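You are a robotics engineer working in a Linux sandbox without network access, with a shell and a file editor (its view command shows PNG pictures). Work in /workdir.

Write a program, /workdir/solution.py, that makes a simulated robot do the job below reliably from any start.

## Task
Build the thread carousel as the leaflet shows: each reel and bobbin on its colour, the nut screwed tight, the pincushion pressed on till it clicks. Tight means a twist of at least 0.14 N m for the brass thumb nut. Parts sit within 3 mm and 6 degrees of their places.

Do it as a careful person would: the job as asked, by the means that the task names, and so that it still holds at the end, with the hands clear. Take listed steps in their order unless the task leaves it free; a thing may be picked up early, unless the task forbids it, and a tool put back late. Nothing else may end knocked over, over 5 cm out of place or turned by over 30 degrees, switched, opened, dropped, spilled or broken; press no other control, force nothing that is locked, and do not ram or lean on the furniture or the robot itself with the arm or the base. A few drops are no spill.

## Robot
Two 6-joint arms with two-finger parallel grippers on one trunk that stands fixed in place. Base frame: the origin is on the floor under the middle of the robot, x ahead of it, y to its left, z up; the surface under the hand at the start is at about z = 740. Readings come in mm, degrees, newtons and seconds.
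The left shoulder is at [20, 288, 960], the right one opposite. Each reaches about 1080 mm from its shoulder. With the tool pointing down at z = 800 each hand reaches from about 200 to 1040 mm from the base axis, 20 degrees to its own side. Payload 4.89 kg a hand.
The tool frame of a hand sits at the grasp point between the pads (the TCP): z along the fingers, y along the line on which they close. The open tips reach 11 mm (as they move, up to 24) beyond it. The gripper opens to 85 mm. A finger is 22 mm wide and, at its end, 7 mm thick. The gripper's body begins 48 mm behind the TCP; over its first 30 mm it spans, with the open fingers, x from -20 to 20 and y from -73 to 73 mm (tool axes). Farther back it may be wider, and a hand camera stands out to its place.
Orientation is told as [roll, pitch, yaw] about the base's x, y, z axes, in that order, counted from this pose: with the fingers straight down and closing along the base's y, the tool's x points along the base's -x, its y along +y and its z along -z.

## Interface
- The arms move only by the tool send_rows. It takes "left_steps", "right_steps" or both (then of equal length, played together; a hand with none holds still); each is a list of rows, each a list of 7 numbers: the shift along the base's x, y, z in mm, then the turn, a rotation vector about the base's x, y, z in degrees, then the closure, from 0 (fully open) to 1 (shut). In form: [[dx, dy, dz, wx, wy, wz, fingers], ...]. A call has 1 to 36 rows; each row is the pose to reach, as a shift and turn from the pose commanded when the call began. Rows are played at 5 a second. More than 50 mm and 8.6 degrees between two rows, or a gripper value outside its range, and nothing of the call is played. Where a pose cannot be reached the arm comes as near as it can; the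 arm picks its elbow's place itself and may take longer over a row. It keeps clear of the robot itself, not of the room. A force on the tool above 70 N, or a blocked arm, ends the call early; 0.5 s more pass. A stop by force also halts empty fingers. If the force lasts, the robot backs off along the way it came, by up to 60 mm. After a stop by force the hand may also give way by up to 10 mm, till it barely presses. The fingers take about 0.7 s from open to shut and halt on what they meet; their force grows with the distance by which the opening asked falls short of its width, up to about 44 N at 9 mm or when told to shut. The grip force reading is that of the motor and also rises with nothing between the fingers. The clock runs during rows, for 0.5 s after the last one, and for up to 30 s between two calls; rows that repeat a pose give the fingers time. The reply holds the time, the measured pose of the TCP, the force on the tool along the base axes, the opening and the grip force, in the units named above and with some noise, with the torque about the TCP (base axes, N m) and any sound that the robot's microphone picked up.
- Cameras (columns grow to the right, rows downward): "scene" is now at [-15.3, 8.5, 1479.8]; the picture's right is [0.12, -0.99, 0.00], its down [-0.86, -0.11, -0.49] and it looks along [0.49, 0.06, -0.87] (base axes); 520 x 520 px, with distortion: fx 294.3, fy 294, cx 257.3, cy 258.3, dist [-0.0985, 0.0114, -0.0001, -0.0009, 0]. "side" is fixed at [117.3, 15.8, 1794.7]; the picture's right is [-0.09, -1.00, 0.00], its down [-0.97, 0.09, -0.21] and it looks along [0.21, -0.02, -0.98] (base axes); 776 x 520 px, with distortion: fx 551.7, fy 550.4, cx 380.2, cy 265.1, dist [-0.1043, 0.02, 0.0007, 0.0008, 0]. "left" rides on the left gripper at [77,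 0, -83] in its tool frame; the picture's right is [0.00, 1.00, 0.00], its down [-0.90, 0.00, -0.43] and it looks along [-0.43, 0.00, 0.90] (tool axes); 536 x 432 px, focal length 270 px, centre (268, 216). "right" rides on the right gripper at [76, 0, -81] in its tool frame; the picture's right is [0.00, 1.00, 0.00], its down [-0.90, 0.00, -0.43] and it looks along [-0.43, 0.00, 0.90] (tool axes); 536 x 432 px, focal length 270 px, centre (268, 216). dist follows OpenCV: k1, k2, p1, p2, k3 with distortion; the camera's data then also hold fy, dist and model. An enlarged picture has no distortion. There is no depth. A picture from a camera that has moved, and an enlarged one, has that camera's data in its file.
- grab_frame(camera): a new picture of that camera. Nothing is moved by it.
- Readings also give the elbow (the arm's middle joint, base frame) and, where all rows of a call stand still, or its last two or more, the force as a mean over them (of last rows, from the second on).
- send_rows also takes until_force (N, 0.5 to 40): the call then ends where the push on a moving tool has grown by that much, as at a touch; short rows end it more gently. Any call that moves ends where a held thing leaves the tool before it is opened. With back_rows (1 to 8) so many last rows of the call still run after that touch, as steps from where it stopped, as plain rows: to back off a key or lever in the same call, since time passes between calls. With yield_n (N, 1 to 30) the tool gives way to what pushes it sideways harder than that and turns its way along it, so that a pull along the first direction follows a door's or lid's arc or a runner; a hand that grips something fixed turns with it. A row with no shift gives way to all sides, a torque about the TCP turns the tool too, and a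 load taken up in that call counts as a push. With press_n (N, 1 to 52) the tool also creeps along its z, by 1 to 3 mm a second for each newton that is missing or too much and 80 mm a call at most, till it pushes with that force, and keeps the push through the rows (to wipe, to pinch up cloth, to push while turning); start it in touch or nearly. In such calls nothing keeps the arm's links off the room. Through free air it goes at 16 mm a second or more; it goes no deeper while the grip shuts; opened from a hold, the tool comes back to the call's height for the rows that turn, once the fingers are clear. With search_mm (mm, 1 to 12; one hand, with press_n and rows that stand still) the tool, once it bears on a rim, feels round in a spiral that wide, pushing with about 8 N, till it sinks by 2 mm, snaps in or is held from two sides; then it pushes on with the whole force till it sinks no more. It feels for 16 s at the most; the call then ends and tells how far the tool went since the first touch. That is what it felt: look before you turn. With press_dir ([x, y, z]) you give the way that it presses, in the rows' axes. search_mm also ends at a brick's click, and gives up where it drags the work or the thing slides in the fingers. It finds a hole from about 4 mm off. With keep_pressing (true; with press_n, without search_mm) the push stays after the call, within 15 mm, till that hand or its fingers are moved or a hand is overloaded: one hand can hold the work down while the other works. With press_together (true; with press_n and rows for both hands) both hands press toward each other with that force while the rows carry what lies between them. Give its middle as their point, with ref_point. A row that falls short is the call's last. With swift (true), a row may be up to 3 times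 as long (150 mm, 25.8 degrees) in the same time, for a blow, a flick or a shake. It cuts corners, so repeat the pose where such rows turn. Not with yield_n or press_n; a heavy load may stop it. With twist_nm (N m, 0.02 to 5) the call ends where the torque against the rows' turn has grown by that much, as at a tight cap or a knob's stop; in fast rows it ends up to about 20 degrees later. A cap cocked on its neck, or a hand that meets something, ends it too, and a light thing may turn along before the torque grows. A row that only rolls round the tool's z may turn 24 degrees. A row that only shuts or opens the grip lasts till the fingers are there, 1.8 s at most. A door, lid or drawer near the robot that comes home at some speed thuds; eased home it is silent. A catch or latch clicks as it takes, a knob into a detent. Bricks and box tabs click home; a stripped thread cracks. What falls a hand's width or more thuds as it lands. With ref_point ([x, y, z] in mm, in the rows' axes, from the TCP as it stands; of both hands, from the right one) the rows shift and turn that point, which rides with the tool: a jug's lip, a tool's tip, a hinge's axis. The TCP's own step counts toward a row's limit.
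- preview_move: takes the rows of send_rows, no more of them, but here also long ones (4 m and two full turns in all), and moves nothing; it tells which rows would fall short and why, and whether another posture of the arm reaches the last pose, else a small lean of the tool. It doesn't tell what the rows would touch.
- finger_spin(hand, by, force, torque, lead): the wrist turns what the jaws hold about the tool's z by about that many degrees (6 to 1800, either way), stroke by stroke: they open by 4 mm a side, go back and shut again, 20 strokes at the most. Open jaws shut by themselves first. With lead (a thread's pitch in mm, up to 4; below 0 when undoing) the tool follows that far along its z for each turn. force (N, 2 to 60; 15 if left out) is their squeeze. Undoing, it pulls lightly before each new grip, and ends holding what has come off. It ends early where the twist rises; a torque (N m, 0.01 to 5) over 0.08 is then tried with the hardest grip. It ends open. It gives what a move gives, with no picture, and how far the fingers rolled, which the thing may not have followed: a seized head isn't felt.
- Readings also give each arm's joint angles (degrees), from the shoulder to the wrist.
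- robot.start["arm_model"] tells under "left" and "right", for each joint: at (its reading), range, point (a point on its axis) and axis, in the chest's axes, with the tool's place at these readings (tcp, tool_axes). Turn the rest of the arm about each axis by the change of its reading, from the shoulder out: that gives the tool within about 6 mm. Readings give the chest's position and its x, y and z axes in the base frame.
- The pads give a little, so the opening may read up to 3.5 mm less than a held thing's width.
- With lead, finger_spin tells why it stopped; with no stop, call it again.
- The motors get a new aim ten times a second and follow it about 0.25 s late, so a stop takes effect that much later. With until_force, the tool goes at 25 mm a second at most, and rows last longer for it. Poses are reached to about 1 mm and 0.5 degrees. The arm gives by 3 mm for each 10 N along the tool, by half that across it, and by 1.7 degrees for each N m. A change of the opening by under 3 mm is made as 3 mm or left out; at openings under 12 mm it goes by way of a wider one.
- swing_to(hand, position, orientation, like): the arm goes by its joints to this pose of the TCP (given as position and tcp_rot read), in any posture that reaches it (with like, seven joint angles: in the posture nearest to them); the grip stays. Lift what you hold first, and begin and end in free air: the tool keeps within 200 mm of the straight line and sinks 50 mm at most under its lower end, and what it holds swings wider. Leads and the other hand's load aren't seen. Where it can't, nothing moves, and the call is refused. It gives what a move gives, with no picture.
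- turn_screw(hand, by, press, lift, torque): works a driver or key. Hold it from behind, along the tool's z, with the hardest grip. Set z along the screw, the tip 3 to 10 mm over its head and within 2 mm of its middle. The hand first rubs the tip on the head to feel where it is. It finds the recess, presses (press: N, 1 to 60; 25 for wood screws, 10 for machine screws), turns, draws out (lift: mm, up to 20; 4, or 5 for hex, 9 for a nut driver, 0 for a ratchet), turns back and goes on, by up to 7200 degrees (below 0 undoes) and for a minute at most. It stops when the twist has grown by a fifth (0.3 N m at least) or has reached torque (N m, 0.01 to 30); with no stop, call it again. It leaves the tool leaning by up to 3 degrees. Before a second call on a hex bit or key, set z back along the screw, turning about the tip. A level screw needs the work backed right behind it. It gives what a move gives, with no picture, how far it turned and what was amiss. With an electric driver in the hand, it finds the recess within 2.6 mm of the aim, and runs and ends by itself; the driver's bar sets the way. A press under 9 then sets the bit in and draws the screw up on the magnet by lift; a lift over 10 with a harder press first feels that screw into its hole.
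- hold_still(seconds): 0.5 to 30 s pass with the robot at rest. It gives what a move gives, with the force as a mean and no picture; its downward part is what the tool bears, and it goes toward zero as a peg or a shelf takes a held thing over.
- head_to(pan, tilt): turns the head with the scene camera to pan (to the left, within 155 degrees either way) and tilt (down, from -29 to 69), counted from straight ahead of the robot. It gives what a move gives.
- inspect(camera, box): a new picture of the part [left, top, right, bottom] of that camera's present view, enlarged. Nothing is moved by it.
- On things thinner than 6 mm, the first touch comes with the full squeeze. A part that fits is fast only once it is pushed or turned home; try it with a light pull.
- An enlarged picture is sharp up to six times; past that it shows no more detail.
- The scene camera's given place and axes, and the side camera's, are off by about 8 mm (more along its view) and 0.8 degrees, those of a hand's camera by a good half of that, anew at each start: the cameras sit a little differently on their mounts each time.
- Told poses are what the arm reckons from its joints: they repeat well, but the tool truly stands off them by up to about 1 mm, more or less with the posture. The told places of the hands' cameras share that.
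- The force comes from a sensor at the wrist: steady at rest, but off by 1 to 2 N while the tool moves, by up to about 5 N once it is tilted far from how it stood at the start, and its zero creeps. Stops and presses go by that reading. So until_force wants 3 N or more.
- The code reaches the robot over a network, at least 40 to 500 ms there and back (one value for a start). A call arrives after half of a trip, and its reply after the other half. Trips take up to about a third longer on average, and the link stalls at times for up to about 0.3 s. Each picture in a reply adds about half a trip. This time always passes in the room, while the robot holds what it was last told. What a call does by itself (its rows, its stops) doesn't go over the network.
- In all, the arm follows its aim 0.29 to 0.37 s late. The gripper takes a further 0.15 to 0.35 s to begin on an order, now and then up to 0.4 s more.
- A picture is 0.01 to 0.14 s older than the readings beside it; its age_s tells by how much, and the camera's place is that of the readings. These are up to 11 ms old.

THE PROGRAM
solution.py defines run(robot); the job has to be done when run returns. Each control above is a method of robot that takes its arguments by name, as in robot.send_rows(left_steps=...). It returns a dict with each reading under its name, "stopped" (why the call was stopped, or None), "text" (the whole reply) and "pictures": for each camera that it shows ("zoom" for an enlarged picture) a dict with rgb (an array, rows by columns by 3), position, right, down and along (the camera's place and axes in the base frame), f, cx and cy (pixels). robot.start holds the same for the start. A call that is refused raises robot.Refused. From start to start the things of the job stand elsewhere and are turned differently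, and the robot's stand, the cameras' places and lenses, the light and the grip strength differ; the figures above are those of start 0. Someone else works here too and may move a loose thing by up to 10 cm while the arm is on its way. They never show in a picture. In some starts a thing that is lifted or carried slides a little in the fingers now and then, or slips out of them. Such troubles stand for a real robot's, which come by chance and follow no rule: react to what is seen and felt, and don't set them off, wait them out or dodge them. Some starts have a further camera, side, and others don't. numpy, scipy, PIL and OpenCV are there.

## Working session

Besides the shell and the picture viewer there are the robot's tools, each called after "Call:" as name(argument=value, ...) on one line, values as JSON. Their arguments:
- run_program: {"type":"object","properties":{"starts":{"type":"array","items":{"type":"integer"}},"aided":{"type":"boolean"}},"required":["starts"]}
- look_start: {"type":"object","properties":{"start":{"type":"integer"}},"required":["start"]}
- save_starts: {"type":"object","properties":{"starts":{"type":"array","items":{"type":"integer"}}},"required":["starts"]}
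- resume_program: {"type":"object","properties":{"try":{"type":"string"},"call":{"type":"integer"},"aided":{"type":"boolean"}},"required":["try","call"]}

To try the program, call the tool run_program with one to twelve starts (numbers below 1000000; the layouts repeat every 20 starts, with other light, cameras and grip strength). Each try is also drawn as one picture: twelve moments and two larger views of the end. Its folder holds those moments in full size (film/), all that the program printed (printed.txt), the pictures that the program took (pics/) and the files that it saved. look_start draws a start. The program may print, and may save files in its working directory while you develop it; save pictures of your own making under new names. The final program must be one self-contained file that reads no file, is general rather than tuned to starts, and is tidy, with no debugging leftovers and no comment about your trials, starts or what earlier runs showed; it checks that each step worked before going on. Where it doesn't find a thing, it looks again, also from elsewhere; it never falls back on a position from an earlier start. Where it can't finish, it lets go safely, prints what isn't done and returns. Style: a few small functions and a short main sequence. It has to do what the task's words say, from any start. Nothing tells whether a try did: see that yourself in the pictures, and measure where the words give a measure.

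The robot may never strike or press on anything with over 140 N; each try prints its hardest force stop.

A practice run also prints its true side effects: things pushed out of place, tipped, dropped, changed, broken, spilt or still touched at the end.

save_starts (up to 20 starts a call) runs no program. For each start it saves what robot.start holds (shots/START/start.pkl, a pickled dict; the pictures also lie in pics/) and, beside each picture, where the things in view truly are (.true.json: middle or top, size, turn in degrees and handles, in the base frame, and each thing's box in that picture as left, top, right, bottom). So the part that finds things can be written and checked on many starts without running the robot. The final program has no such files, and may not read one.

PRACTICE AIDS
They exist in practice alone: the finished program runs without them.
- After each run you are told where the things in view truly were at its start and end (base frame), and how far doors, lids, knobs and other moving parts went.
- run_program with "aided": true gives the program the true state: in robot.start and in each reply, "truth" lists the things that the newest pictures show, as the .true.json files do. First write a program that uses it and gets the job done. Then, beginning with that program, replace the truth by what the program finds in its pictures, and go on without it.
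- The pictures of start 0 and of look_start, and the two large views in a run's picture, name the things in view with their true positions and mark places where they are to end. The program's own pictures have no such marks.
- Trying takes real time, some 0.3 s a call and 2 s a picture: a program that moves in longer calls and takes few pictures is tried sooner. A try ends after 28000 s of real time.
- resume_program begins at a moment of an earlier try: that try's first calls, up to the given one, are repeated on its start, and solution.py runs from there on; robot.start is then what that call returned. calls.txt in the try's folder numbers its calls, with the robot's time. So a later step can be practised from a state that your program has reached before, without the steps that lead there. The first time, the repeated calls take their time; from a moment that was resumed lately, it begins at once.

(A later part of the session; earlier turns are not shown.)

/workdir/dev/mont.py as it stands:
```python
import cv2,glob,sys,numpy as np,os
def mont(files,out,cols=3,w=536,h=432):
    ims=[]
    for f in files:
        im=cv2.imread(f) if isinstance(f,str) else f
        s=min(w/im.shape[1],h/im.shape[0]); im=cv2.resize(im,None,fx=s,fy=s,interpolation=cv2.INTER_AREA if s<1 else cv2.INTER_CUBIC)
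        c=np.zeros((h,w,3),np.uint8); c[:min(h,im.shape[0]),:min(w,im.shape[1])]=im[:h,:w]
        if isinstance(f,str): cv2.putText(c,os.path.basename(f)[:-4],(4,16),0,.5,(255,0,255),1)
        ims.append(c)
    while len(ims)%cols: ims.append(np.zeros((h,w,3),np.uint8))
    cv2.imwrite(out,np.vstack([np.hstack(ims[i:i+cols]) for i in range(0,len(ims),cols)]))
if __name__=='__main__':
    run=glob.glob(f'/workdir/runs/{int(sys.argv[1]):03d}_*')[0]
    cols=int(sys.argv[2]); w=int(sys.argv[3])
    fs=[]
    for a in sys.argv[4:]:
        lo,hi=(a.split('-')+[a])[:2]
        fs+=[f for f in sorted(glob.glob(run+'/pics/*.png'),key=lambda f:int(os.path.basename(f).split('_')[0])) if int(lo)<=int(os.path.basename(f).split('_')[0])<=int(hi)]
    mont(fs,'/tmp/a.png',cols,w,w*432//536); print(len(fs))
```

Call:
run_program(starts=[0,5], aided=true)

```text
start 0: the program crashed; ended at 122 s after 61 calls; force stops 0; side effects: carousel large is still touched; picture: runs/006_start0/film.png
truly, at the start (base frame, mm): carousel foot middle [396.0, 100.0, 826.0], turned -10.0 degrees; white bearing ring middle [264.0, 225.0, 750.0], turned 79.0 degrees; large turntable middle [451.0, 377.0, 763.0], turned -90.0 degrees; long brown spacer middle [432.0, 215.0, 765.0], turned 116.0 degrees; white bearing ring middle [384.0, 232.0, 750.0], turned -40.0 degrees; small turntable middle [295.0, 377.0, 758.0], turned -90.0 degrees; black collar middle [573.0, 280.0, 746.0], turned -118.0 degrees; red cotton reel middle [570.0, -150.0, 759.0], turned 39.0 degrees; red plastic bobbin middle [312.0, -165.0, 751.0], turned -10.0 degrees; orange cotton reel middle [409.0, -99.0, 764.0], turned -2.0 degrees; orange plastic bobbin middle [306.0, -345.0, 746.0],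 turned 6.0 degrees; yellow cotton reel middle [486.0, -219.0, 764.0], turned -90.0 degrees; yellow plastic bobbin middle [256.0, -80.0, 751.0], turned -11.0 degrees; green cotton reel middle [422.0, -153.0, 764.0], turned -90.0 degrees; green plastic bobbin middle [249.0, -257.0, 751.0], turned 56.0 degrees; blue cotton reel middle [486.0, -153.0, 764.0], turned -90.0 degrees
truly, at the end (base frame, mm): carousel foot middle [396.0, 100.0, 826.0], turned -10.0 degrees; white bearing ring middle [264.0, 225.0, 750.0], turned 79.0 degrees; large turntable middle [296.0, 48.0, 1007.0], turned -90.0 degrees; long brown spacer middle [432.0, 215.0, 765.0], turned 116.0 degrees; white bearing ring middle [396.0, 101.0, 763.0], turned -39.0 degrees; small turntable middle [295.0, 377.0, 758.0], turned -90.0 degrees; black collar middle [573.0, 280.0, 746.0], turned -118.0 degrees; red cotton reel middle [570.0, -150.0, 759.0], turned 39.0 degrees; red plastic bobbin middle [312.0, -165.0, 751.0], turned -10.0 degrees; orange cotton reel middle [409.0, -99.0, 764.0], turned -2.0 degrees; orange plastic bobbin middle [306.0, -345.0, 746.0], turned 6.0 degrees; yellow cotton reel middle [486.0, -219.0, 764.0], turned -90.0 degrees; yellow plastic bobbin middle [256.0, -80.0, 751.0], turned -11.0 degrees; green cotton reel middle [422.0, -153.0, 764.0], turned -90.0 degrees; green plastic bobbin middle [249.0, -257.0, 751.0], turned 56.0 degrees; blue cotton reel middle [486.0, -153.0, 764.0], turned -90.0 degrees
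Traceback (most recent call last):
  File "solution.py", line 1030, in run
    add(bench, kind, colour)
    ~~~^^^^^^^^^^^^^^^^^^^^^
  File "solution.py", line 1019, in add
    bench.built.append((peg if colour else stack)(bench, hand))
                       ~~~~~~~~~~~~~~~~~~~~~~~~~~^^^^^^^^^^^^^
  File "solution.py", line 965, in stack
    tip, yaw = onto_spindle(bench, hand)
               ~~~~~~~~~~~~^^^^^^^^^^^^^
  File "solution.py", line 958, in onto_spindle
    tip = find_tip(hand, bench, poses[1:])
  File "solution.py", line 918, in find_tip
    raise Trouble('the spindle is no longer where it was')
<run_path>.Trouble: the spindle is no longer where it was

start 5: the program crashed; ended at 113 s after 61 calls; force stops 0; side effects: carousel large is still touched; picture: runs/006_start5/film.png
truly, at the start (base frame, mm): carousel foot middle [667.0, 131.0, 826.0], turned -94.0 degrees; white bearing ring middle [551.0, 325.0, 750.0], turned 96.0 degrees; large turntable middle [701.0, 427.0, 763.0], turned -90.0 degrees; long brown spacer middle [775.0, 287.0, 765.0], turned 86.0 degrees; white bearing ring middle [626.0, 303.0, 750.0], turned -116.0 degrees; small turntable middle [556.0, 420.0, 758.0], turned -173.0 degrees; black collar middle [825.0, 365.0, 746.0], turned 41.0 degrees; red cotton reel middle [735.0, -118.0, 764.0], turned 30.0 degrees; red plastic bobbin middle [565.0, -235.0, 751.0], turned -107.0 degrees; orange cotton reel middle [589.0, -41.0, 764.0], turned -100.0 degrees; orange plastic bobbin middle [544.0, -169.0, 751.0], turned 20.0 degrees; yellow cotton reel middle [736.0, -169.0, 764.0], turned -90.0 degrees; yellow plastic bobbin middle [605.0, -90.0, 751.0], turned 171.0 degrees; green cotton reel middle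 [731.0, -33.0, 764.0], turned -93.0 degrees; green plastic bobbin middle [545.0, -96.0, 751.0], turned 62.0 degrees; blue cotton reel middle [829.0, -170.0, 759.0], turned -71.0 degrees
truly, at the end (base frame, mm): carousel foot middle [667.0, 131.0, 826.0], turned -94.0 degrees; white bearing ring middle [551.0, 325.0, 750.0], turned 96.0 degrees; large turntable middle [567.0, 77.0, 1006.0], turned -90.0 degrees; long brown spacer middle [775.0, 287.0, 765.0], turned 86.0 degrees; white bearing ring middle [667.0, 130.0, 763.0], turned -118.0 degrees; small turntable middle [556.0, 420.0, 758.0], turned -173.0 degrees; black collar middle [825.0, 365.0, 746.0], turned 41.0 degrees; red cotton reel middle [735.0, -118.0, 764.0], turned 30.0 degrees; red plastic bobbin middle [565.0, -235.0, 751.0], turned -107.0 degrees; orange cotton reel middle [589.0, -41.0, 764.0], turned -100.0 degrees; orange plastic bobbin middle [544.0, -169.0, 751.0], turned 20.0 degrees; yellow cotton reel middle [736.0, -169.0, 764.0], turned -90.0 degrees; yellow plastic bobbin middle [605.0, -90.0, 751.0], turned 171.0 degrees; green cotton reel middle [731.0, -33.0, 764.0], turned -93.0 degrees; green plastic bobbin middle [545.0, -96.0, 751.0], turned 62.0 degrees; blue cotton reel middle [829.0, -170.0, 759.0], turned -71.0 degrees
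Traceback (most recent call last):
  File "solution.py", line 1030, in run
    add(bench, kind, colour)
    ~~~^^^^^^^^^^^^^^^^^^^^^
  File "solution.py", line 1019, in add
    bench.built.append((peg if colour else stack)(bench, hand))
                       ~~~~~~~~~~~~~~~~~~~~~~~~~~^^^^^^^^^^^^^
  File "solution.py", line 965, in stack
    tip, yaw = onto_spindle(bench, hand)
               ~~~~~~~~~~~~^^^^^^^^^^^^^
  File "solution.py", line 958, in onto_spindle
    tip = find_tip(hand, bench, poses[1:])
  File "solution.py", line 918, in find_tip
    raise Trouble('the spindle is no longer where it was')
<run_path>.Trouble: the spindle is no longer where it was
```

```bash
cd /workdir; cut -c1-230 runs/006_start0/log.txt; ls runs/006_start0/pics | grep png | tr '\n' ' '; python3 - <<'E'
import glob,sys
sys.path.insert(0,'dev')
from mont import mont
fs=sorted(glob.glob('runs/006_start0/pics/*.png'))[12:]
mont(fs,'/tmp/a.png',4,400,322)
E
```

```text
   1.4 TEXT 1 send_rows ["left joints allow a turn about the tool's z of: [190.0, -150.0]"]
   1.4   move left [ 594.6  117.5 1100. ] 0 0 err [ 0.1 -0.2  0. ] [-0.1 -0.1  0.1] F [-0.8  0.2 -0.5] w 85.2 
   4.7 TEXT 2 send_rows ["left joints allow a turn about the tool's z of: [130.0, -210.0]"]
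   4.7   move left [ 430.  540. 1060.] 0 0 err [ 0.  -0.1 -0.3] [ 0.  -0.2  0. ] F [ 0.  -0.5 -0.3] w 85.2 
   6.4 TEXT 3 send_rows ["right joints allow a turn about the tool's z of: [180.0, -160.0]"]
   6.4   move right [ 489.4 -367.  1100. ] 0 0 err [-0.3  0.  -0.3] [-0.1  0.1  0.1] F [-0.2  0.3 -0.1] w 85.2 
   8.4 TEXT 4 send_rows ["right joints allow a turn about the tool's z of: [210.0, -130.0]"]
   8.4   move right [ 430. -540. 1060.] 0 0 err [-0.1  0.1 -0.3] [0.  0.1 0.1] F [-0.3  0.7  0.4] w 85.2 
  11.3 TEXT 5 send_rows ["right joints allow a turn about the tool's z of: [160.0, -190.0]"]
  11.3   move right [ 364.29 -180.13  994.89] 0 13.5 err [-0.29 -0.07  0.31] [ 0.2 -0.3 -0.2] F [ 0.4 -0.8  0.8] w 85.2 
  11.3    pic 6
  14.9 TEXT 7 send_rows ["right joints allow a turn about the tool's z of: [260.0, -80.0]"]
  14.9   move right [ 370.16 -306.61  990.  ] 75 -12.5 err [0.84 0.11 0.2 ] [-0.2 -0.2  0. ] F [ 0.   0.1 -0.4] w 85.2 
  14.9    pic 8
  18.5 TEXT 9 send_rows ["right joints allow a turn about the tool's z of: [160.0, -190.0]"]
  18.5   move right [ 415.35 -180.13  983.05] 0 0 err [-0.35 -0.57 -0.25] [ 0.2  0.5 -0.1] F [ 0.4 -0.1 -0.1] w 85.2 
  18.5    pic 10
  22.1 TEXT 11 send_rows ["right joints allow a turn about the tool's z of: [60.0, -290.0]"]
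  22.1   move right [372.07 -55.11 990.  ] -75 -12.5 err [ 0.23 -0.19  0.7 ] [-0.2 -0.1  0. ] F [ 1.   0.1 -0.8] w 85.2 
  22.1    pic 12
  22.1 calib [ -1.31   1.27 -12.68  -0.14  -0.57  -0.21] 26 0.09 [-0.01  0.    0.05 -0.04]
  22.1    part pincushion None [ 390.14 -269.23  772.73] -1 0.55 0.0 [  2.76   4.   177.09]
  22.1    part bobbin blue [ 409.81 -344.52  752.97] -143 0.52 0.0 [  2.72   4.   195.  ]
  22.1    part bobbin orange [ 306.21 -346.86  752.85] 28 0.59 0.0 [  2.68   4.   228.23]
  22.1    part nut None [484.11 -73.28 758.79] 44 0.58 0.0 [  2.6    4.   134.83]
  22.1    part bobbin purple [322.17 -96.26 757.01] -89 0.37 0.0 [  2.59   4.   241.86]
  22.1    part reel green [ 422.   -155.22  782.93] 124 0.38 0.0 [  2.57   4.   142.71]
  22.1    part bobbin red [ 312.18 -167.2   756.95] -2 0.6 0.0 [  2.55   4.   240.98]
  22.1    part reel yellow [ 485.78 -221.27  783.32] 50 0.66 0.0 [  2.55   4.   229.42]
  22.1    part reel blue [ 485.92 -155.29  782.73] -137 0.48 0.0 [  2.44   4.   168.43]
  22.1    part reel orange [ 409.17 -101.27  782.96] 25 0.57 0.0 [  2.36   4.   209.4 ]
  22.1    part reel purple [ 491.92 -292.37  783.34] -88 0.37 0.0 [  2.3    4.   159.52]
  22.1    part bobbin yellow [256.3  -82.21 757.02] 52 0.56 0.0 [  1.85   3.   246.96]
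  22.1    part reel red [ 570.5  -152.44  777.63] 0 0.61 0.0 [  1.82   3.   200.15]
  22.1    part bobbin green [ 249.02 -259.12  757.43] 133 0.43 0.0 [  1.75   3.   232.79]
  29.4 TEXT 13 send_rows ["right joints allow a turn about the tool's z of: [210.0, -130.0]"]
  29.4   move right [ 430. -540. 1060.] 0 0 err [ 0.   0.8 -0.3] [ 0.1 -0.1 -0.1] F [ 0.6 -0.2  0.5] w 85.2 
  31.5 TEXT 14 send_rows ["left joints allow a turn about the tool's z of: [160.0, -180.0]"]
  31.5   move left [366.33 368.08 993.05] 0 13.5 err [-0.33  0.42  0.55] [ 0.1  0.1 -0.2] F [ 0.1  1.2 -0.2] w 85.2 
  31.5    pic 15
  35.1 TEXT 16 send_rows ["left joints allow a turn about the tool's z of: [260.0, -80.0]"]
  35.1   move left [372.58 245.48 990.  ] 75 -12.5 err [-0.18 -0.38 -0.4 ] [-0.2  0.   0.1] F [-0.5  0.2  0.1] w 85.2 
  35.1    pic 17
  38.8 TEXT 18 send_rows ["left joints allow a turn about the tool's z of: [160.0, -180.0]"]
  38.8   move left [417.77 368.08 981.74] 0 0 err [ 0.13  0.02 -0.14] [ 0.1  0.  -0.2] F [-0.3 -0.5 -0.1] w 85.2 
  38.8    pic 19
  42.4 TEXT 20 send_rows ["left joints allow a turn about the tool's z of: [50.0, -290.0]"]
  42.4   move left [371.03 491.87 990.  ] -75 -12.5 err [ 0.17  0.23 -0.2 ] [0.  0.2 0. ] F [ 0.  -0.5  0.6] w 85.2 
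  42.4    pic 21
  42.4 calib [-0.02 -1.25 -4.13  0.82 -0.27 -0.14] 22 0.2 [-0.11  0.03 -0.06  0.02]
  42.4    part large turntable None [451.21 377.9  771.03] 0 0 179.5 [1.8  0.31]
  42.4    part small turntable None [294.81 378.35 769.04] 0 0 180.0 [2.17 0.26]
  42.4    part ring None [383.66 232.6  752.8 ] 37 0.05 0.0 [  2.74   4.   200.86]
  42.4    part ring None [263.23 225.79 752.89] 36 0.06 0.0 [  2.52   4.   177.35]
  42.4    part spacer None [431.86 215.62 782.99] 22 0.33 0.0 [  2.21   4.   106.44]
  42.4    part collar None [573.18 279.78 749.24] 147 0.18 0.0 [ 1.74  3.   67.42]
  42.4    choose 63 0.06 65.96 99.0 Pose(at=array([417.91,  13.98, 980.  ]), yaw=np.float64(-80.0), tilt=0)
  51.0 TEXT 22 send_rows ["left joints allow a turn about the tool's z of: [130.0, -220.0]"]
  51.0   move left [417.91  13.98 980.  ] -80.0 0 err [-0.41 -0.28  0.1 ] [ 0.   0.  -0.1] F [0.3 0.6 0.1] w 85.2 
  51.0    pic 23
  51.0    carousel [array([396.44,  99.85, 756.  ])]
  51.0 SAVE 23
  51.0 STEP ring None
  51.0    choose 63 0.0 44.25 99.0 Pose(at=array([396.76, 152.7 , 980.  ]), yaw=np.float64(-80.0), tilt=0)
  53.8 TEXT 24 send_rows ["left joints allow a turn about the tool's z of: [110.0, -230.0]"]
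  53.8   move left [396.76 152.7  980.  ] -80.0 0 err [ 0.14 -0.1   0.  ] [0.1 0.1 0.4] F [ 0.  -0.4 -0.1] w 38.4 
  53.8    pic 25
  53.8    spot 15 [(0.75, array([ 0.91, -0.6 ,  0.  ])), (0.19, array([8.26, 7.48, 0.  ]))]
  53.8    fit [384.56 231.97 755.62] [ 0.9  -0.63  2.81] 0.94
  53.8    choose 74 10.81 6.59 99.0 Pose(at=array([376.23, 224.98, 770.79]), yaw=np.float64(-140.0), tilt=52)
  59.0 TEXT 26 send_rows ["left joints allow a turn about the tool's z of: [70.0, -280.0]"]
  59.0   move left [376.23 224.98 800.79] -140.0 52 err [-0.03  0.12  0.41] [-0.2 -0.2 -0.1] F [ 0.4 -2.1 -0.6] w 38.4 
  59.0    pic 27
  59.0    spot 15 [(0.69, array([-1.27, -0.71,  0.  ]))]
  59.0    fit [383.61 231.54 753.23] [-0.96 -0.43 -2.38] 0.97
  61.5 TEXT 28 send_rows ["left joints allow a turn about the tool's z of: [70.0, -280.0]"]
  61.5   move left [375.28 224.55 779.4 ] -140.0 52 err [ 0.62 -0.15  0.2 ] [-0.3 -0.2 -0.1] F [ 0.7 -1.9 -0.3] w 38.4 
  63.6 TEXT 29 send_rows ["left joints allow a turn about the tool's z of: [70.0, -280.0]"]
  63.6   move left [375.28 224.55 768.4 ] -140.0 52 err [-0.28  0.05 -0.3 ] [ 0.2  0.2 -0.3] F [ 0.1 -1.8 -0.8] w 38.4 
  65.2 TEXT 30 send_rows ["left joints allow a turn about the tool's z of: [70.0, -280.0]"]
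  66.9 TEXT 31 send_rows ["left joints allow a turn about the tool's z of: [70.0, -280.0]"]
  66.9   move left [375.  224.7 780.1] -140.3 52.3 err [-0.2 -0.1  0.2] [ 0.2 -0.1  0.5] F [ 0.3 -1.8 -1.3] w 29.9 
  69.2 TEXT 32 send_rows ["left joints allow a turn about the tool's z of: [70.0, -280.0]"]
  69.2   move left [ 374.8   224.6  1021.76] -139.8 52.2 err [0.   0.6  0.24] [0.1 0.  0. ] F [ 0.2 -1.9 -1.8] w 29.9 
  69.2    pic 33
  69.2    hold ring 0.63 [-5.59  0.02 18.71] moved [-0.55 -0.15  0.92] [-0.33 -0.07 -0.42] [-0.34 -0.27] 0.78
  69.2    choose 33 0.0 16.93 99.0 Pose(at=array([387.82,  92.64, 958.97]), yaw=np.float64(-140.0), tilt=np.float64(51.763540716350015))
  72.4 TEXT 34 send_rows ["left joints allow a turn about the tool's z of: [100.0, -240.0]"]
  72.4   move left [ 275.81   76.97 1021.41] -140.0 51.76 err [-0.11 -0.17 -0.41] [-0.3   0.24 -0.1 ] F [ 1.  -1.6 -0.9] w 29.9 
  72.4    pic 35
  72.4    tip [(0.71, array([-1.78,  0.05,  0.  ])), (0.49, array([-2.72, -0.18,  0.  ]))]
  74.9 TEXT 36 send_rows ["left joints allow a turn about the tool's z of: [100.0, -240.0]"]
  74.9   move left [ 352.94  -14.96 1021.41] -140.0 51.76 err [ 0.26 -0.14 -0.11] [ 0.1  -0.06  0.  ] F [ 0.2 -1.6 -0.9] w 29.9 
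  74.9    pic 37
  74.9    tip [(0.77, array([-1.15, -0.16,  0.  ])), (0.3, array([-3.26, -4.84,  0.  ]))]
  74.9    tip fit [395.47 100.16 912.12] [-0.97  0.31 -0.88] 0.8
  77.6 TEXT 38 send_rows ["left joints allow a turn about the tool's z of: [80.0, -260.0]"]
  77.6   move left [386.86  92.95 950.09] -140.0 51.76 err [-0.16  0.35  0.31] [0.1  0.04 0.  ] F [ 0.6 -1.8 -0.5] w 29.9 
  78.9 TEXT 39 send_rows ["left joints allow a turn about the tool's z of: [80.0, -260.0]"]
  78.9   move left [386.86  92.95 950.09] -140.0 51.76 err [ 0.04 -0.75 -0.19] [0.1  0.04 0.  ] F [ 0.7 -1.6 -0.7] w 29.9 
  78.9    pic 40
  78.9    hold ring 0.61 [-5.53 -0.45 18.39] moved [ 0.06 -0.48 -0.32] [0.02 0.1  0.03] [ 0.06 -0.07] 0.76
  80.8 TEXT 41 send_rows ["left joints allow a turn about the tool's z of: [80.0, -260.0]"]
  80.8   move left [387.33  92.7  941.84] -140.0 51.8 err [0.17 0.7  0.16] [ 0.1 -0.   0. ] F [ 0.5 -1.7 -0.1] w 29.9 
  83.5 TEXT 42 send_rows ["left joints allow a turn about the tool's z of: [80.0, -260.0]"]
  83.5   move left [387.33  92.7  932.84] -140.0 51.8 err [0.37 0.3  0.06] [ 0.1 -0.   0. ] F [ 0.2 -2.  -0.6] w 29.9 
  83.5    short 0
  88.5 TEXT 43 send_rows ["left joints allow a turn about the tool's z of: [80.0, -260.0]"]
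  91.4 TEXT 44 send_rows ["left joints allow a turn about the tool's z of: [80.0, -260.0]"]
  91.4   move left [387.33  92.7  786.72] -140.0 51.8 err [ 0.27  0.1  -0.42] [-0.6  0.2 -0.6] F [ 0.3 -1.3 -0.6] w 29.9 
  93.5 TEXT 45 send_rows ["left joints allow a turn about the tool's z of: [80.0, -260.0]"]
  93.5   move left [387.33  92.7  778.72] -140.0 51.8 err [ 0.07 -0.2   2.68] [0.4 0.5 0.2] F [ 0.1 -1.8 -0.3] w 29.9 STOP
  93.5    seated -0.32
  94.7 TEXT 46 send_rows ["left joints allow a turn about the tool's z of: [80.0, -260.0]"]
  96.2 TEXT 47 send_rows ["left joints allow a turn about the tool's z of: [90.0, -260.0]"]
  96.2   move left [387.4  92.6 793.4] -139.7 52.3 err [-0.2  0.4 -0.2] [0.4 0.  0. ] F [ 0.6 -2.2 -1.6] w 38.4 
  98.5 TEXT 48 send_rows ["left joints allow a turn about the tool's z of: [90.0, -260.0]"]
  98.5   move left [ 387.2    93.   1021.84] -139.7 52.3 err [ 0.6  -0.2   0.56] [-0.5 -0.2  0. ] F [ 0.5 -1.7 -1.7] w 38.4 
  98.5    pic 49
  98.5    spot 15 [(0.54, array([0.36, 0.94, 0.  ])), (0.16, array([ 3.15, -3.67,  0.  ]))]
  98.5    fit [395.71 100.98 768.18] [0.24 0.82 2.18] 0.65
  98.5 SAVE 49
  98.5 STEP large turntable None
  98.5    choose 64 0.0 99.0 99.0 Pose(at=array([388.56, 326.61, 980.  ]), yaw=np.float64(-140.0), tilt=0)
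 101.9 TEXT 50 send_rows ["left joints allow a turn about the tool's z of: [20.0, -320.0]"]
 101.9   move left [388.56 326.61 980.  ] -140.0 0 err [-0.66 -0.21 -0.6 ] [ 0.   0.2 -0.2] F [-0.3  0.2  0.6] w 31.6 
 101.9    pic 51
 101.9    spot 12 [(0.61, array([ 0.32, -1.1 ,  0.  ])), (0.23, array([-7.75,  0.55,  0.  ]))]
 101.9    fit [451.66 376.87 773.78] [ 0.45 -1.03  2.74] 0.82
 101.9    choose 78 0.24 4.62 99.0 Pose(at=array([446.07, 367.17, 779.7 ]), yaw=np.float64(-120.0), tilt=52)
 106.4 TEXT 52 send_rows ["left joints allow a turn about the tool's z of: [60.0, -280.0]"]
 106.4   move left [446.07 367.17 819.2 ] -120.0 52 err [0.43 0.83 0.6 ] [0.5 0.  0.4] F [ 0.3 -0.7 -1.8] w 31.6 
 106.4    pic 53
 106.4    spot 12 [(0.5, array([-1.09, -0.08,  0.  ]))]
 106.4    fit [450.92 377.19 771.78] [-0.75  0.32 -1.99] 0.65
 109.0 TEXT 54 send_rows ["left joints allow a turn about the tool's z of: [60.0, -280.0]"]
 109.0   move left [445.32 367.49 798.2 ] -120.0 52 err [ 0.28 -0.39 -0.2 ] [-0.2 -0.3 -0.1] F [ 0.6 -1.  -1.1] w 31.6 
 111.9 TEXT 55 send_rows ["left joints allow a turn about the tool's z of: [60.0, -280.0]"]
 111.9   move left [445.32 367.49 777.7 ] -120.0 52 err [-0.12 -0.49 -0.2 ] [0.  0.4 0.1] F [ 0.3 -1.  -1.1] w 31.6 
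 113.3 TEXT 56 send_rows ["left joints allow a turn about the tool's z of: [60.0, -280.0]"]
 115.0 TEXT 57 send_rows ["left joints allow a turn about the tool's z of: [60.0, -280.0]"]
 115.0   move left [445.2 367.  789.5] -119.9 52.4 err [0.  0.  0.2] [ 0.  -0.1  0. ] F [ 0.6 -0.9 -2.8] w 25.7 
 117.2 TEXT 58 send_rows ["left joints allow a turn about the tool's z of: [60.0, -280.0]"]
 117.2   move left [ 445.2   367.   1021.84] -119.9 52.3 err [-0.6   0.   -0.04] [0. 0. 0.] F [ 0.4 -0.9 -3.4] w 25.7 
 117.2    pic 59
 117.2    hold large turntable 0.59 [ 2.65 -0.4  12.44] moved [ 0.05 -0.25 -0.3 ] [-0.12  0.12 -0.15] [ 0.11 -0.17] 0.79
 117.2    choose 33 0.0 21.98 99.0 Pose(at=array([390.16,  89.99, 966.53]), yaw=np.float64(-120.0), tilt=np.float64(52.20521538782533))
 121.2 TEXT 60 send_rows ["left joints allow a turn about the tool's z of: [130.0, -220.0]"]
 121.2   move left [ 290.15   36.77 1021.76] -120.0 52.21 err [ 0.45  0.53 -0.56] [-0.1  -0.01  0.  ] F [ 0.4 -0.7 -2.3] w 25.7 
 121.2    pic 61
 121.2    tip [(0.11, array([ 0.21, -8.17,  0.  ]))]
000_left.png 000_right.png 000_scene.png 000_side.png 007_right.png 010_right.png 013_right.png 015_right.png 019_left.png 022_left.png 024_left.png 027_left.png 030_left.png 032_zoom.png 035_zoom.png 042_zoom.png 045_zoom.png 047_zoom.png 051_zoom.png 063_zoom.png 066_zoom.png 068_zoom.png 076_zoom.png 079_zoom.png 
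```

View /tmp/a.png

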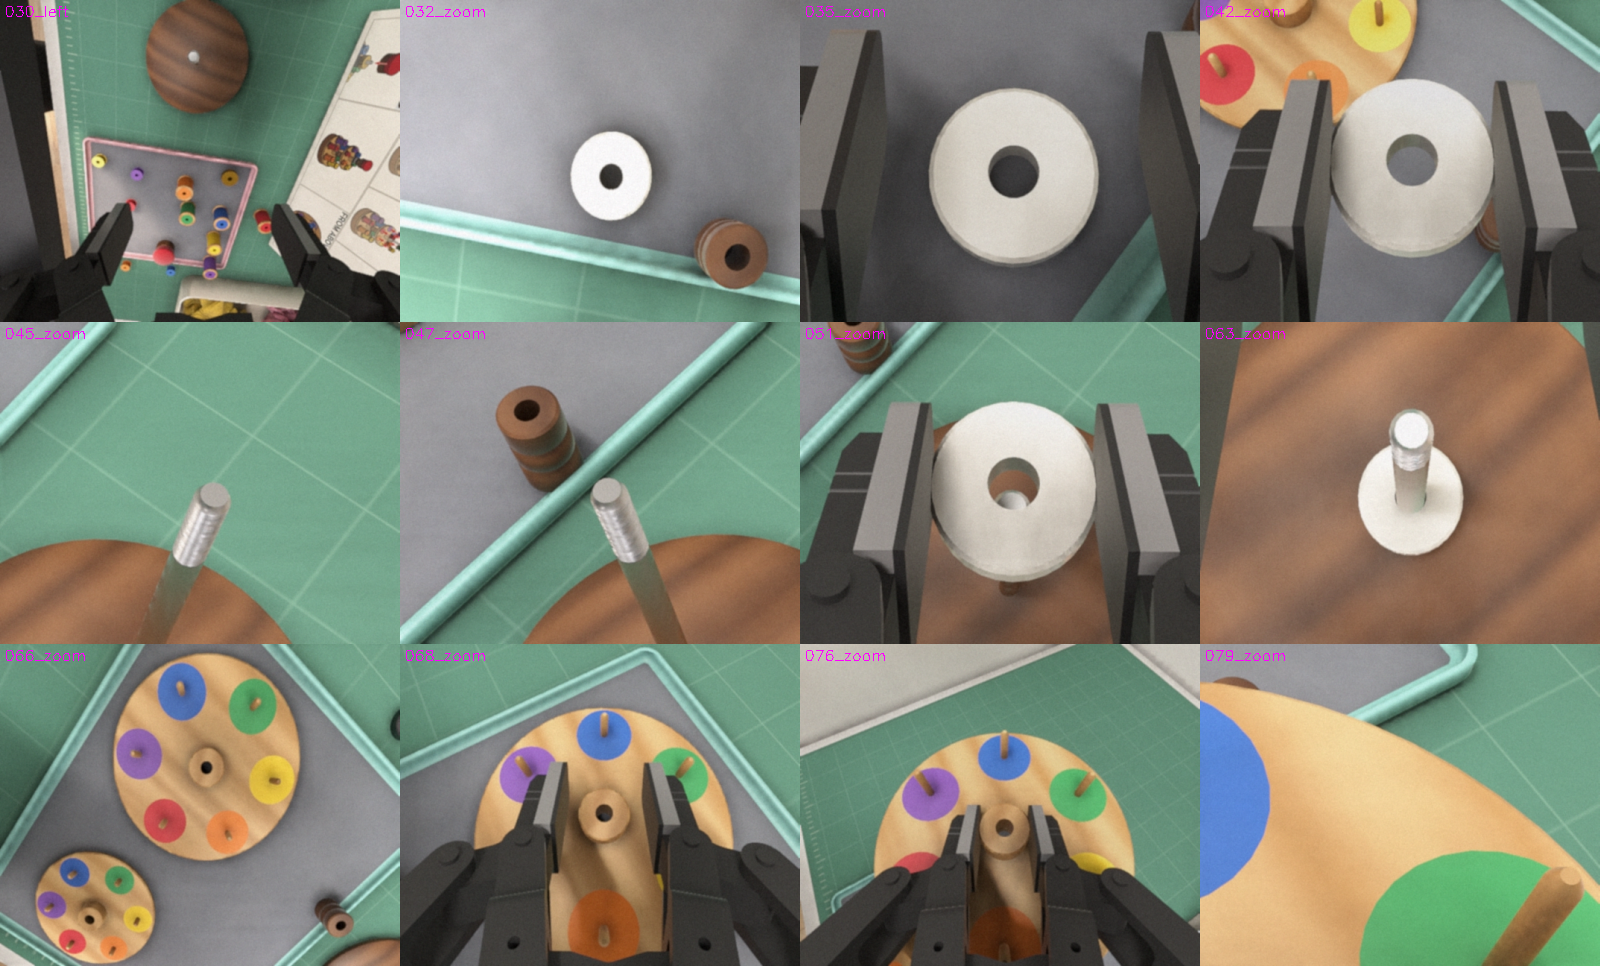

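```bash
cd /workdir/dev; cat > e4.py <<'E'
import numpy as np
np.set_printoptions(precision=2, suppress=True, linewidth=200)
def run(robot):
    f=open('log.txt','w'); rng=np.random.default_rng(0)
    cmd=np.array(robot.start['right_position'],float)
    def go(p,n=1,hold=1,tag='',**kw):
        nonlocal cmd
        d=np.array(p,float)-cmd; rows=[[*(d*min(k,n)/n),0,0,0,0] for k in range(1,n+1+hold)]
        r=robot.send_rows(right_steps=np.array(rows).tolist(),**kw); cmd=cmd+d
        print(tag,d,'err',np.array(r['right_position'])-cmd,r['right_tcp_rot'],file=f,flush=True); return np.array(r['right_position'])
    robot.send_rows(left_steps=[[0,0,30,0,0,0,0],[0,0,60,0,0,0,0]]+[[-15*k,35*k,60,0,0,0,0] for k in range(1,11)])
    T=np.array([450,-100,1000.])
    go(T,8)
    for k in range(4):
        go(T+[*rng.uniform(-80,80,2),0],3,tag='far'); go(T,3,tag='back'); go(T,1,0,tag=' wait'); go(T,1,8,tag=' wait')
        go(T-[0,0,8],2,tag=' down8'); go(T-[0,0,12],3,tag=' down4',until_force=3); go(T-[0,0,16],3,tag=' down4',until_force=3)
    for s in (.3,.6,1.,2.):
        for k in (1,2,3,2,1,0,-1,0): go(T+[0,s*k,0],1,tag=f'y{s}')
    for s in (.3,.8):
        for k in (1,2,3,2,1,0,-1,0): go(T+[s*k,0,0],1,tag=f'x{s}')
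E
cp e4.py ../solution.py
```

```text
(no output)
```

Call:
run_program(starts=[0], aided=true)

```text
start 0: the program ran to its end; ended at 114 s after 78 calls; force stops 0; side effects: none; picture: runs/007_start0/film.png
truly, at the start (base frame, mm): carousel foot middle [396.0, 100.0, 826.0], turned -10.0 degrees; white bearing ring middle [264.0, 225.0, 750.0], turned 79.0 degrees; large turntable middle [451.0, 377.0, 763.0], turned -90.0 degrees; long brown spacer middle [432.0, 215.0, 765.0], turned 116.0 degrees; white bearing ring middle [384.0, 232.0, 750.0], turned -40.0 degrees; small turntable middle [295.0, 377.0, 758.0], turned -90.0 degrees; black collar middle [573.0, 280.0, 746.0], turned -118.0 degrees; red cotton reel middle [570.0, -150.0, 759.0], turned 39.0 degrees; red plastic bobbin middle [312.0, -165.0, 751.0], turned -10.0 degrees; orange cotton reel middle [409.0, -99.0, 764.0], turned -2.0 degrees; orange plastic bobbin middle [306.0, -345.0, 746.0], turned 6.0 degrees; yellow cotton reel middle [486.0, -219.0, 764.0], turned -90.0 degrees; yellow plastic bobbin middle [256.0, -80.0, 751.0], turned -11.0 degrees; green cotton reel middle [422.0, -153.0, 764.0], turned -90.0 degrees; green plastic bobbin middle [249.0, -257.0, 751.0], turned 56.0 degrees; blue cotton reel middle [486.0, -153.0, 764.0], turned -90.0 degrees
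truly, at the end (base frame, mm): carousel foot middle [396.0, 100.0, 826.0], turned -10.0 degrees; white bearing ring middle [264.0, 225.0, 750.0], turned 79.0 degrees; large turntable middle [451.0, 377.0, 763.0], turned -90.0 degrees; long brown spacer middle [432.0, 215.0, 765.0], turned 116.0 degrees; white bearing ring middle [384.0, 232.0, 750.0], turned -40.0 degrees; small turntable middle [295.0, 377.0, 758.0], turned -90.0 degrees; black collar middle [573.0, 280.0, 746.0], turned -118.0 degrees; red cotton reel middle [570.0, -150.0, 759.0], turned 39.0 degrees; red plastic bobbin middle [312.0, -165.0, 751.0], turned -10.0 degrees; orange cotton reel middle [409.0, -99.0, 764.0], turned -2.0 degrees; orange plastic bobbin middle [306.0, -345.0, 746.0], turned 6.0 degrees; yellow cotton reel middle [486.0, -219.0, 764.0], turned -90.0 degrees; yellow plastic bobbin middle [256.0, -80.0, 751.0], turned -11.0 degrees; green cotton reel middle [422.0, -153.0, 764.0], turned -90.0 degrees; green plastic bobbin middle [249.0, -257.0, 751.0], turned 56.0 degrees; blue cotton reel middle [486.0, -153.0, 764.0], turned -90.0 degrees
```

```bash
cd /workdir; cat runs/007_start0/log.txt
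```

```text
 [-39.4 267.   12.8] err [-0.4  0.3 -0.3] [-0.1, 0.0, 0.1]
far [ 21.91 -36.83   0.  ] err [-0.31 -0.07 -0.3 ] [-0.1, 0.0, 0.1]
back [-21.91  36.83   0.  ] err [-0.5  0.2 -0.3] [-0.1, 0.0, 0.1]
 wait [0. 0. 0.] err [-0.4  0.1 -0.2] [-0.1, 0.0, 0.1]
 wait [0. 0. 0.] err [-0.4  0.1 -0.2] [-0.1, 0.0, 0.1]
 down8 [ 0.  0. -8.] err [-0.5  0.1 -0.2] [-0.1, 0.0, 0.1]
 down4 [ 0.  0. -4.] err [-0.6  0.2 -0.4] [-0.1, 0.0, 0.1]
 down4 [ 0.  0. -4.] err [-0.4  0.2 -0.1] [-0.1, 0.0, 0.1]
far [-73.44 -77.36  16.  ] err [-0.46  0.26 -0.5 ] [0.0, 0.0, 0.0]
back [73.44 77.36  0.  ] err [-0.4  0.1 -0.7] [-0.1, 0.1, 0.1]
 wait [0. 0. 0.] err [-0.3 -0.1 -0.7] [-0.1, 0.0, 0.1]
 wait [0. 0. 0.] err [-0.3 -0.1 -0.7] [-0.1, 0.0, 0.1]
 down8 [ 0.  0. -8.] err [-0.2 -0.2  0. ] [-0.1, 0.0, 0.1]
 down4 [ 0.  0. -4.] err [-0.5 -0.2  0.1] [-0.1, 0.0, 0.1]
 down4 [ 0.  0. -4.] err [-0.5 -0.3  0. ] [-0.1, 0.0, 0.1]
far [50.12 66.04 16.  ] err [ 0.28 -0.44  0.4 ] [-0.1, 0.1, 0.1]
back [-50.12 -66.04   0.  ] err [-0.2  0.2 -0.2] [0.0, 0.0, 0.0]
 wait [0. 0. 0.] err [-0.3  0.1 -0.2] [-0.1, 0.0, 0.1]
 wait [0. 0. 0.] err [-0.3  0.1 -0.2] [-0.1, 0.0, 0.1]
 down8 [ 0.  0. -8.] err [-0.3  0.1 -0.7] [-0.1, 0.0, 0.1]
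 down4 [ 0.  0. -4.] err [-0.4  0.1 -0.5] [-0.1, 0.0, 0.1]
 down4 [ 0.  0. -4.] err [-0.4  0.2 -0.2] [-0.1, 0.0, 0.1]
far [17.06 36.72 16.  ] err [-0.26  0.18 -0.2 ] [-0.1, 0.0, 0.1]
back [-17.06 -36.72   0.  ] err [ 0.   0.2 -0.1] [-0.1, 0.0, 0.0]
 wait [0. 0. 0.] err [ 0.   0.2 -0.2] [-0.1, 0.0, 0.1]
 wait [0. 0. 0.] err [ 0.   0.2 -0.2] [-0.1, 0.0, 0.1]
 down8 [ 0.  0. -8.] err [-0.1  0.2  0.2] [-0.1, 0.0, 0.1]
 down4 [ 0.  0. -4.] err [-0.2  0.2  0.1] [-0.1, 0.0, 0.1]
 down4 [ 0.  0. -4.] err [0.  0.2 0.4] [-0.1, 0.0, 0.1]
y0.3 [ 0.   0.3 16. ] err [ 0.  -0.1  0. ] [-0.1, 0.0, 0.1]
y0.3 [0.  0.3 0. ] err [-0.1 -0.4 -0.2] [-0.1, 0.0, 0.1]
y0.3 [0.  0.3 0. ] err [-0.2  0.3 -0.1] [-0.1, 0.0, 0.1]
y0.3 [ 0.  -0.3  0. ] err [-0.3 -0.4  0. ] [-0.1, 0.0, 0.1]
y0.3 [ 0.  -0.3  0. ] err [-0.3 -0.1  0. ] [-0.1, 0.0, 0.1]
y0.3 [ 0.  -0.3  0. ] err [-0.3  0.2  0. ] [-0.1, 0.0, 0.1]
y0.3 [ 0.  -0.3  0. ] err [-0.3  0.5  0. ] [-0.1, 0.0, 0.1]
y0.3 [0.  0.3 0. ] err [-0.3  0.2  0. ] [-0.1, 0.0, 0.1]
y0.6 [0.  0.6 0. ] err [-0.3 -0.4  0. ] [-0.1, 0.0, 0.1]
y0.6 [0.  0.6 0. ] err [-0.2  0.  -0.1] [-0.1, 0.0, 0.1]
y0.6 [0.  0.6 0. ] err [-0.2 -0.6 -0.1] [-0.1, 0.0, 0.1]
y0.6 [ 0.  -0.6  0. ] err [-0.2  0.  -0.1] [-0.1, 0.0, 0.1]
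y0.6 [ 0.  -0.6  0. ] err [-0.1 -0.5 -0.1] [-0.1, 0.0, 0.1]
y0.6 [ 0.  -0.6  0. ] err [ 0.   0.1 -0.1] [-0.1, 0.0, 0.1]
y0.6 [ 0.  -0.6  0. ] err [ 0.2 -0.1 -0.2] [-0.1, 0.0, 0.1]
y0.6 [0.  0.6 0. ] err [ 0.   0.2 -0.2] [-0.1, 0.0, 0.1]
y1.0 [0. 1. 0.] err [-0.4  0.4 -0.1] [-0.1, 0.0, 0.1]
y1.0 [0. 1. 0.] err [-0.2  0.3 -0.1] [-0.1, 0.0, 0.1]
y1.0 [0. 1. 0.] err [-0.4  0.2 -0.3] [-0.1, 0.0, 0.1]
y1.0 [ 0. -1.  0.] err [-0.3  0.2  0. ] [-0.1, 0.0, 0.1]
y1.0 [ 0. -1.  0.] err [-0.2  0.   0. ] [-0.1, 0.0, 0.1]
y1.0 [ 0. -1.  0.] err [-0.1  0.4  0. ] [-0.1, 0.0, 0.1]
y1.0 [ 0. -1.  0.] err [-0.1  0.3  0.2] [-0.1, 0.0, 0.1]
y1.0 [0. 1. 0.] err [0.2 0.4 0. ] [-0.1, 0.0, 0.1]
y2.0 [0. 2. 0.] err [-0.2  0.   0.2] [-0.1, 0.0, 0.1]
y2.0 [0. 2. 0.] err [-0.6  0.3  0.1] [-0.1, 0.0, 0.1]
y2.0 [0. 2. 0.] err [ 0.   0.  -0.1] [-0.1, 0.0, 0.1]
y2.0 [ 0. -2.  0.] err [ 0.5 -0.3  0.1] [-0.1, 0.0, 0.1]
y2.0 [ 0. -2.  0.] err [-0.5 -0.2  0.1] [-0.1, 0.0, 0.1]
y2.0 [ 0. -2.  0.] err [-0.2  0.1  0.2] [-0.1, 0.0, 0.1]
y2.0 [ 0. -2.  0.] err [ 0.1 -0.1  0. ] [-0.1, 0.0, 0.1]
y2.0 [0. 2. 0.] err [ 0.  -0.2  0. ] [-0.1, 0.0, 0.1]
x0.3 [0.3 0.  0. ] err [-0.3 -0.2  0.1] [-0.1, 0.0, 0.1]
x0.3 [0.3 0.  0. ] err [0.3 0.1 0.1] [-0.1, 0.0, 0.1]
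x0.3 [0.3 0.  0. ] err [0.  0.1 0.2] [-0.1, 0.0, 0.1]
x0.3 [-0.3  0.   0. ] err [0.3 0.1 0.2] [-0.1, 0.0, 0.1]
x0.3 [-0.3  0.   0. ] err [-0.5 -0.1  0.1] [-0.1, 0.0, 0.1]
x0.3 [-0.3  0.   0. ] err [-0.1 -0.1  0.1] [-0.1, 0.0, 0.1]
x0.3 [-0.3  0.   0. ] err [ 0.2 -0.1  0.1] [-0.1, 0.0, 0.1]
x0.3 [0.3 0.  0. ] err [-0.1 -0.1  0.1] [-0.1, 0.0, 0.1]
x0.8 [0.8 0.  0. ] err [0.  0.  0.1] [-0.1, 0.0, 0.1]
x0.8 [0.8 0.  0. ] err [-0.3  0.2  0.2] [-0.1, 0.0, 0.1]
x0.8 [0.8 0.  0. ] err [-0.5  0.1  0.2] [-0.1, 0.0, 0.1]
x0.8 [-0.8  0.   0. ] err [0.3 0.1 0.2] [-0.1, 0.0, 0.1]
x0.8 [-0.8  0.   0. ] err [0.2 0.  0.5] [-0.1, 0.0, 0.1]
x0.8 [-0.8  0.   0. ] err [ 0.  -0.1  0.3] [-0.1, 0.0, 0.1]
x0.8 [-0.8  0.   0. ] err [-0.4 -0.2  0.4] [-0.1, 0.0, 0.1]
x0.8 [0.8 0.  0. ] err [ 0.  -0.1  0.3] [-0.1, 0.0, 0.1]
```

```bash
cd /workdir; for r in 003 004 005 006 007; do cat runs/${r}_start0/pics/000_right.json; echo; done; python3 - <<'E'
import cv2,numpy as np
ims=[cv2.imread(f'/workdir/runs/{r}_start0/pics/000_right.png').astype(float) for r in('003','004','005','006','007')]
print([round(abs(i-ims[0]).mean(),2) for i in ims])
E
grep -E "calib|part|fit|hold|seated" runs/006_start5/log.txt | cut -c1-170
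```

```text
{"position": [414.0, -368.1, 1069.2], "right": [-0.0008, 1.0, -0.0009], "down": [0.9033, 0.0011, 0.429], "along": [0.429, -0.0005, -0.9033], "f": 270.5, "cx": 268.0, "cy": 216.0, "age_s": 0.047}
{"position": [414.0, -368.1, 1069.2], "right": [-0.0008, 1.0, -0.0009], "down": [0.9033, 0.0011, 0.429], "along": [0.429, -0.0005, -0.9033], "f": 270.5, "cx": 268.0, "cy": 216.0, "age_s": 0.047}
{"position": [414.0, -368.1, 1069.2], "right": [-0.0008, 1.0, -0.0009], "down": [0.9033, 0.0011, 0.429], "along": [0.429, -0.0005, -0.9033], "f": 270.5, "cx": 268.0, "cy": 216.0, "age_s": 0.047}
{"position": [414.0, -368.1, 1069.2], "right": [-0.0008, 1.0, -0.0009], "down": [0.9033, 0.0011, 0.429], "along": [0.429, -0.0005, -0.9033], "f": 270.5, "cx": 268.0, "cy": 216.0, "age_s": 0.047}
{"position": [414.0, -368.1, 1069.2], "right": [-0.0008, 1.0, -0.0009], "down": [0.9033, 0.0011, 0.429], "along": [0.429, -0.0005, -0.9033], "f": 270.5, "cx": 268.0, "cy": 216.0, "age_s": 0.047}
[np.float64(0.0), np.float64(0.0), np.float64(0.0), np.float64(0.0), np.float64(0.0)]
  21.6 calib [ 3.14  6.42 10.04 -0.21 -0.28  0.12] 32 0.12 [-0.01 -0.16 -0.13  0.01]
  21.6    part reel blue [ 827.62 -168.75  778.5 ] -139 0.46 0.0 [  2.76   4.   147.76]
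  21.6    part reel purple [ 671.21 -167.66  783.44] -56 0.29 0.0 [  2.73   4.   111.62]
  21.6    part pincushion None [ 639.39 -216.38  773.28] 0 0.58 0.0 [  2.68   4.   170.97]
  21.6    part reel green [730.29 -32.16 783.8 ] 120 0.41 0.0 [  2.66   4.   132.55]
  21.6    part reel yellow [ 735.14 -167.69  783.57] 46 0.65 0.0 [  2.61   4.   208.43]
  21.6    part reel red [ 734.19 -116.9   783.65] 2 0.66 0.0 [  2.6    4.   162.34]
  21.6    part bobbin yellow [604.51 -88.75 757.44] 47 0.69 0.0 [  2.42   4.   219.74]
  21.6    part reel orange [588.69 -39.93 783.45] 23 0.6 0.0 [  2.37   4.   195.24]
  21.6    part bobbin red [ 564.18 -233.53  756.9 ] 0 0.6 0.0 [  1.92   3.   226.01]
  21.6    part nut None [ 499.55 -127.74  759.38] 41 0.56 0.0 [  1.92   3.   183.51]
  21.6    part bobbin orange [ 543.37 -167.57  757.28] 24 0.6 0.0 [  1.91   3.   229.27]
  21.6    part bobbin green [544.54 -94.71 757.24] 124 0.48 0.0 [  1.86   3.   196.05]
  21.6    part bobbin purple [ 493.63 -173.47  757.09] -73 0.38 0.0 [  1.67   3.   150.2 ]
  21.6    part bobbin blue [ 536.93 -289.52  752.52] -142 0.49 0.0 [  1.35   2.   159.21]
  41.5 calib [ -3.2   -0.29 -11.92   0.48   0.62  -0.27] 19 0.18 [-0.25  0.24  0.08 -0.16]
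  41.5    part large turntable None [701.98 428.16 771.82] 0 0 180.0 [1.53 0.34]
  41.5    part small turntable None [557.03 421.37 770.32] 0 0 97.0 [2.18 0.25]
  41.5    part ring None [627.15 304.44 753.88] 38 0.14 0.0 [  2.65   4.   205.92]
  41.5    part ring None [552.1  326.31 753.93] 36 0.16 0.0 [  2.47   4.   208.3 ]
  41.5    part collar None [826.27 366.31 750.79] 96 0.15 0.0 [ 2.17  4.   57.48]
  41.5    part spacer None [776.17 288.5  783.69] 24 0.4 0.0 [  1.62   3.   117.  ]
  51.2    fit [627.05 304.35 754.52] [-0.1  -0.09  0.64] 1.0
  56.2    fit [626.69 304.75 753.84] [-0.36  0.4  -0.67] 0.89
  65.1    hold ring 0.59 [-5.51 -0.76 17.81] moved [-0.36 -1.2   0.36] [-0.44 -0.2  -0.54] [-1.13 -0.35] 0.71
  69.9    tip fit [667.56 131.81 913.02] [-0.94 -0.23  0.02] 0.93
  73.4    hold ring 0.51 [-5.73 -0.8  17.21] moved [-0.22 -0.04 -0.6 ] [0.97 0.25 1.23] [1.24 1.45] 0.72
  87.0    seated 0.79
  92.1    fit [668.35 131.73 767.99] [ 0.79 -0.07  1.99] 0.61
  95.3    fit [701.83 428.44 773.59] [-0.15  0.28  1.77] 0.85
  99.3    fit [701.41 428.43 772.44] [-0.42 -0.01 -1.15] 0.68
 109.4    hold large turntable 0.54 [ 2.02  0.03 12.23] moved [-0.12 -0.14 -0.03] [-0.04 -0.02 -0.05] [-0.36  0.03] 0.81
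```

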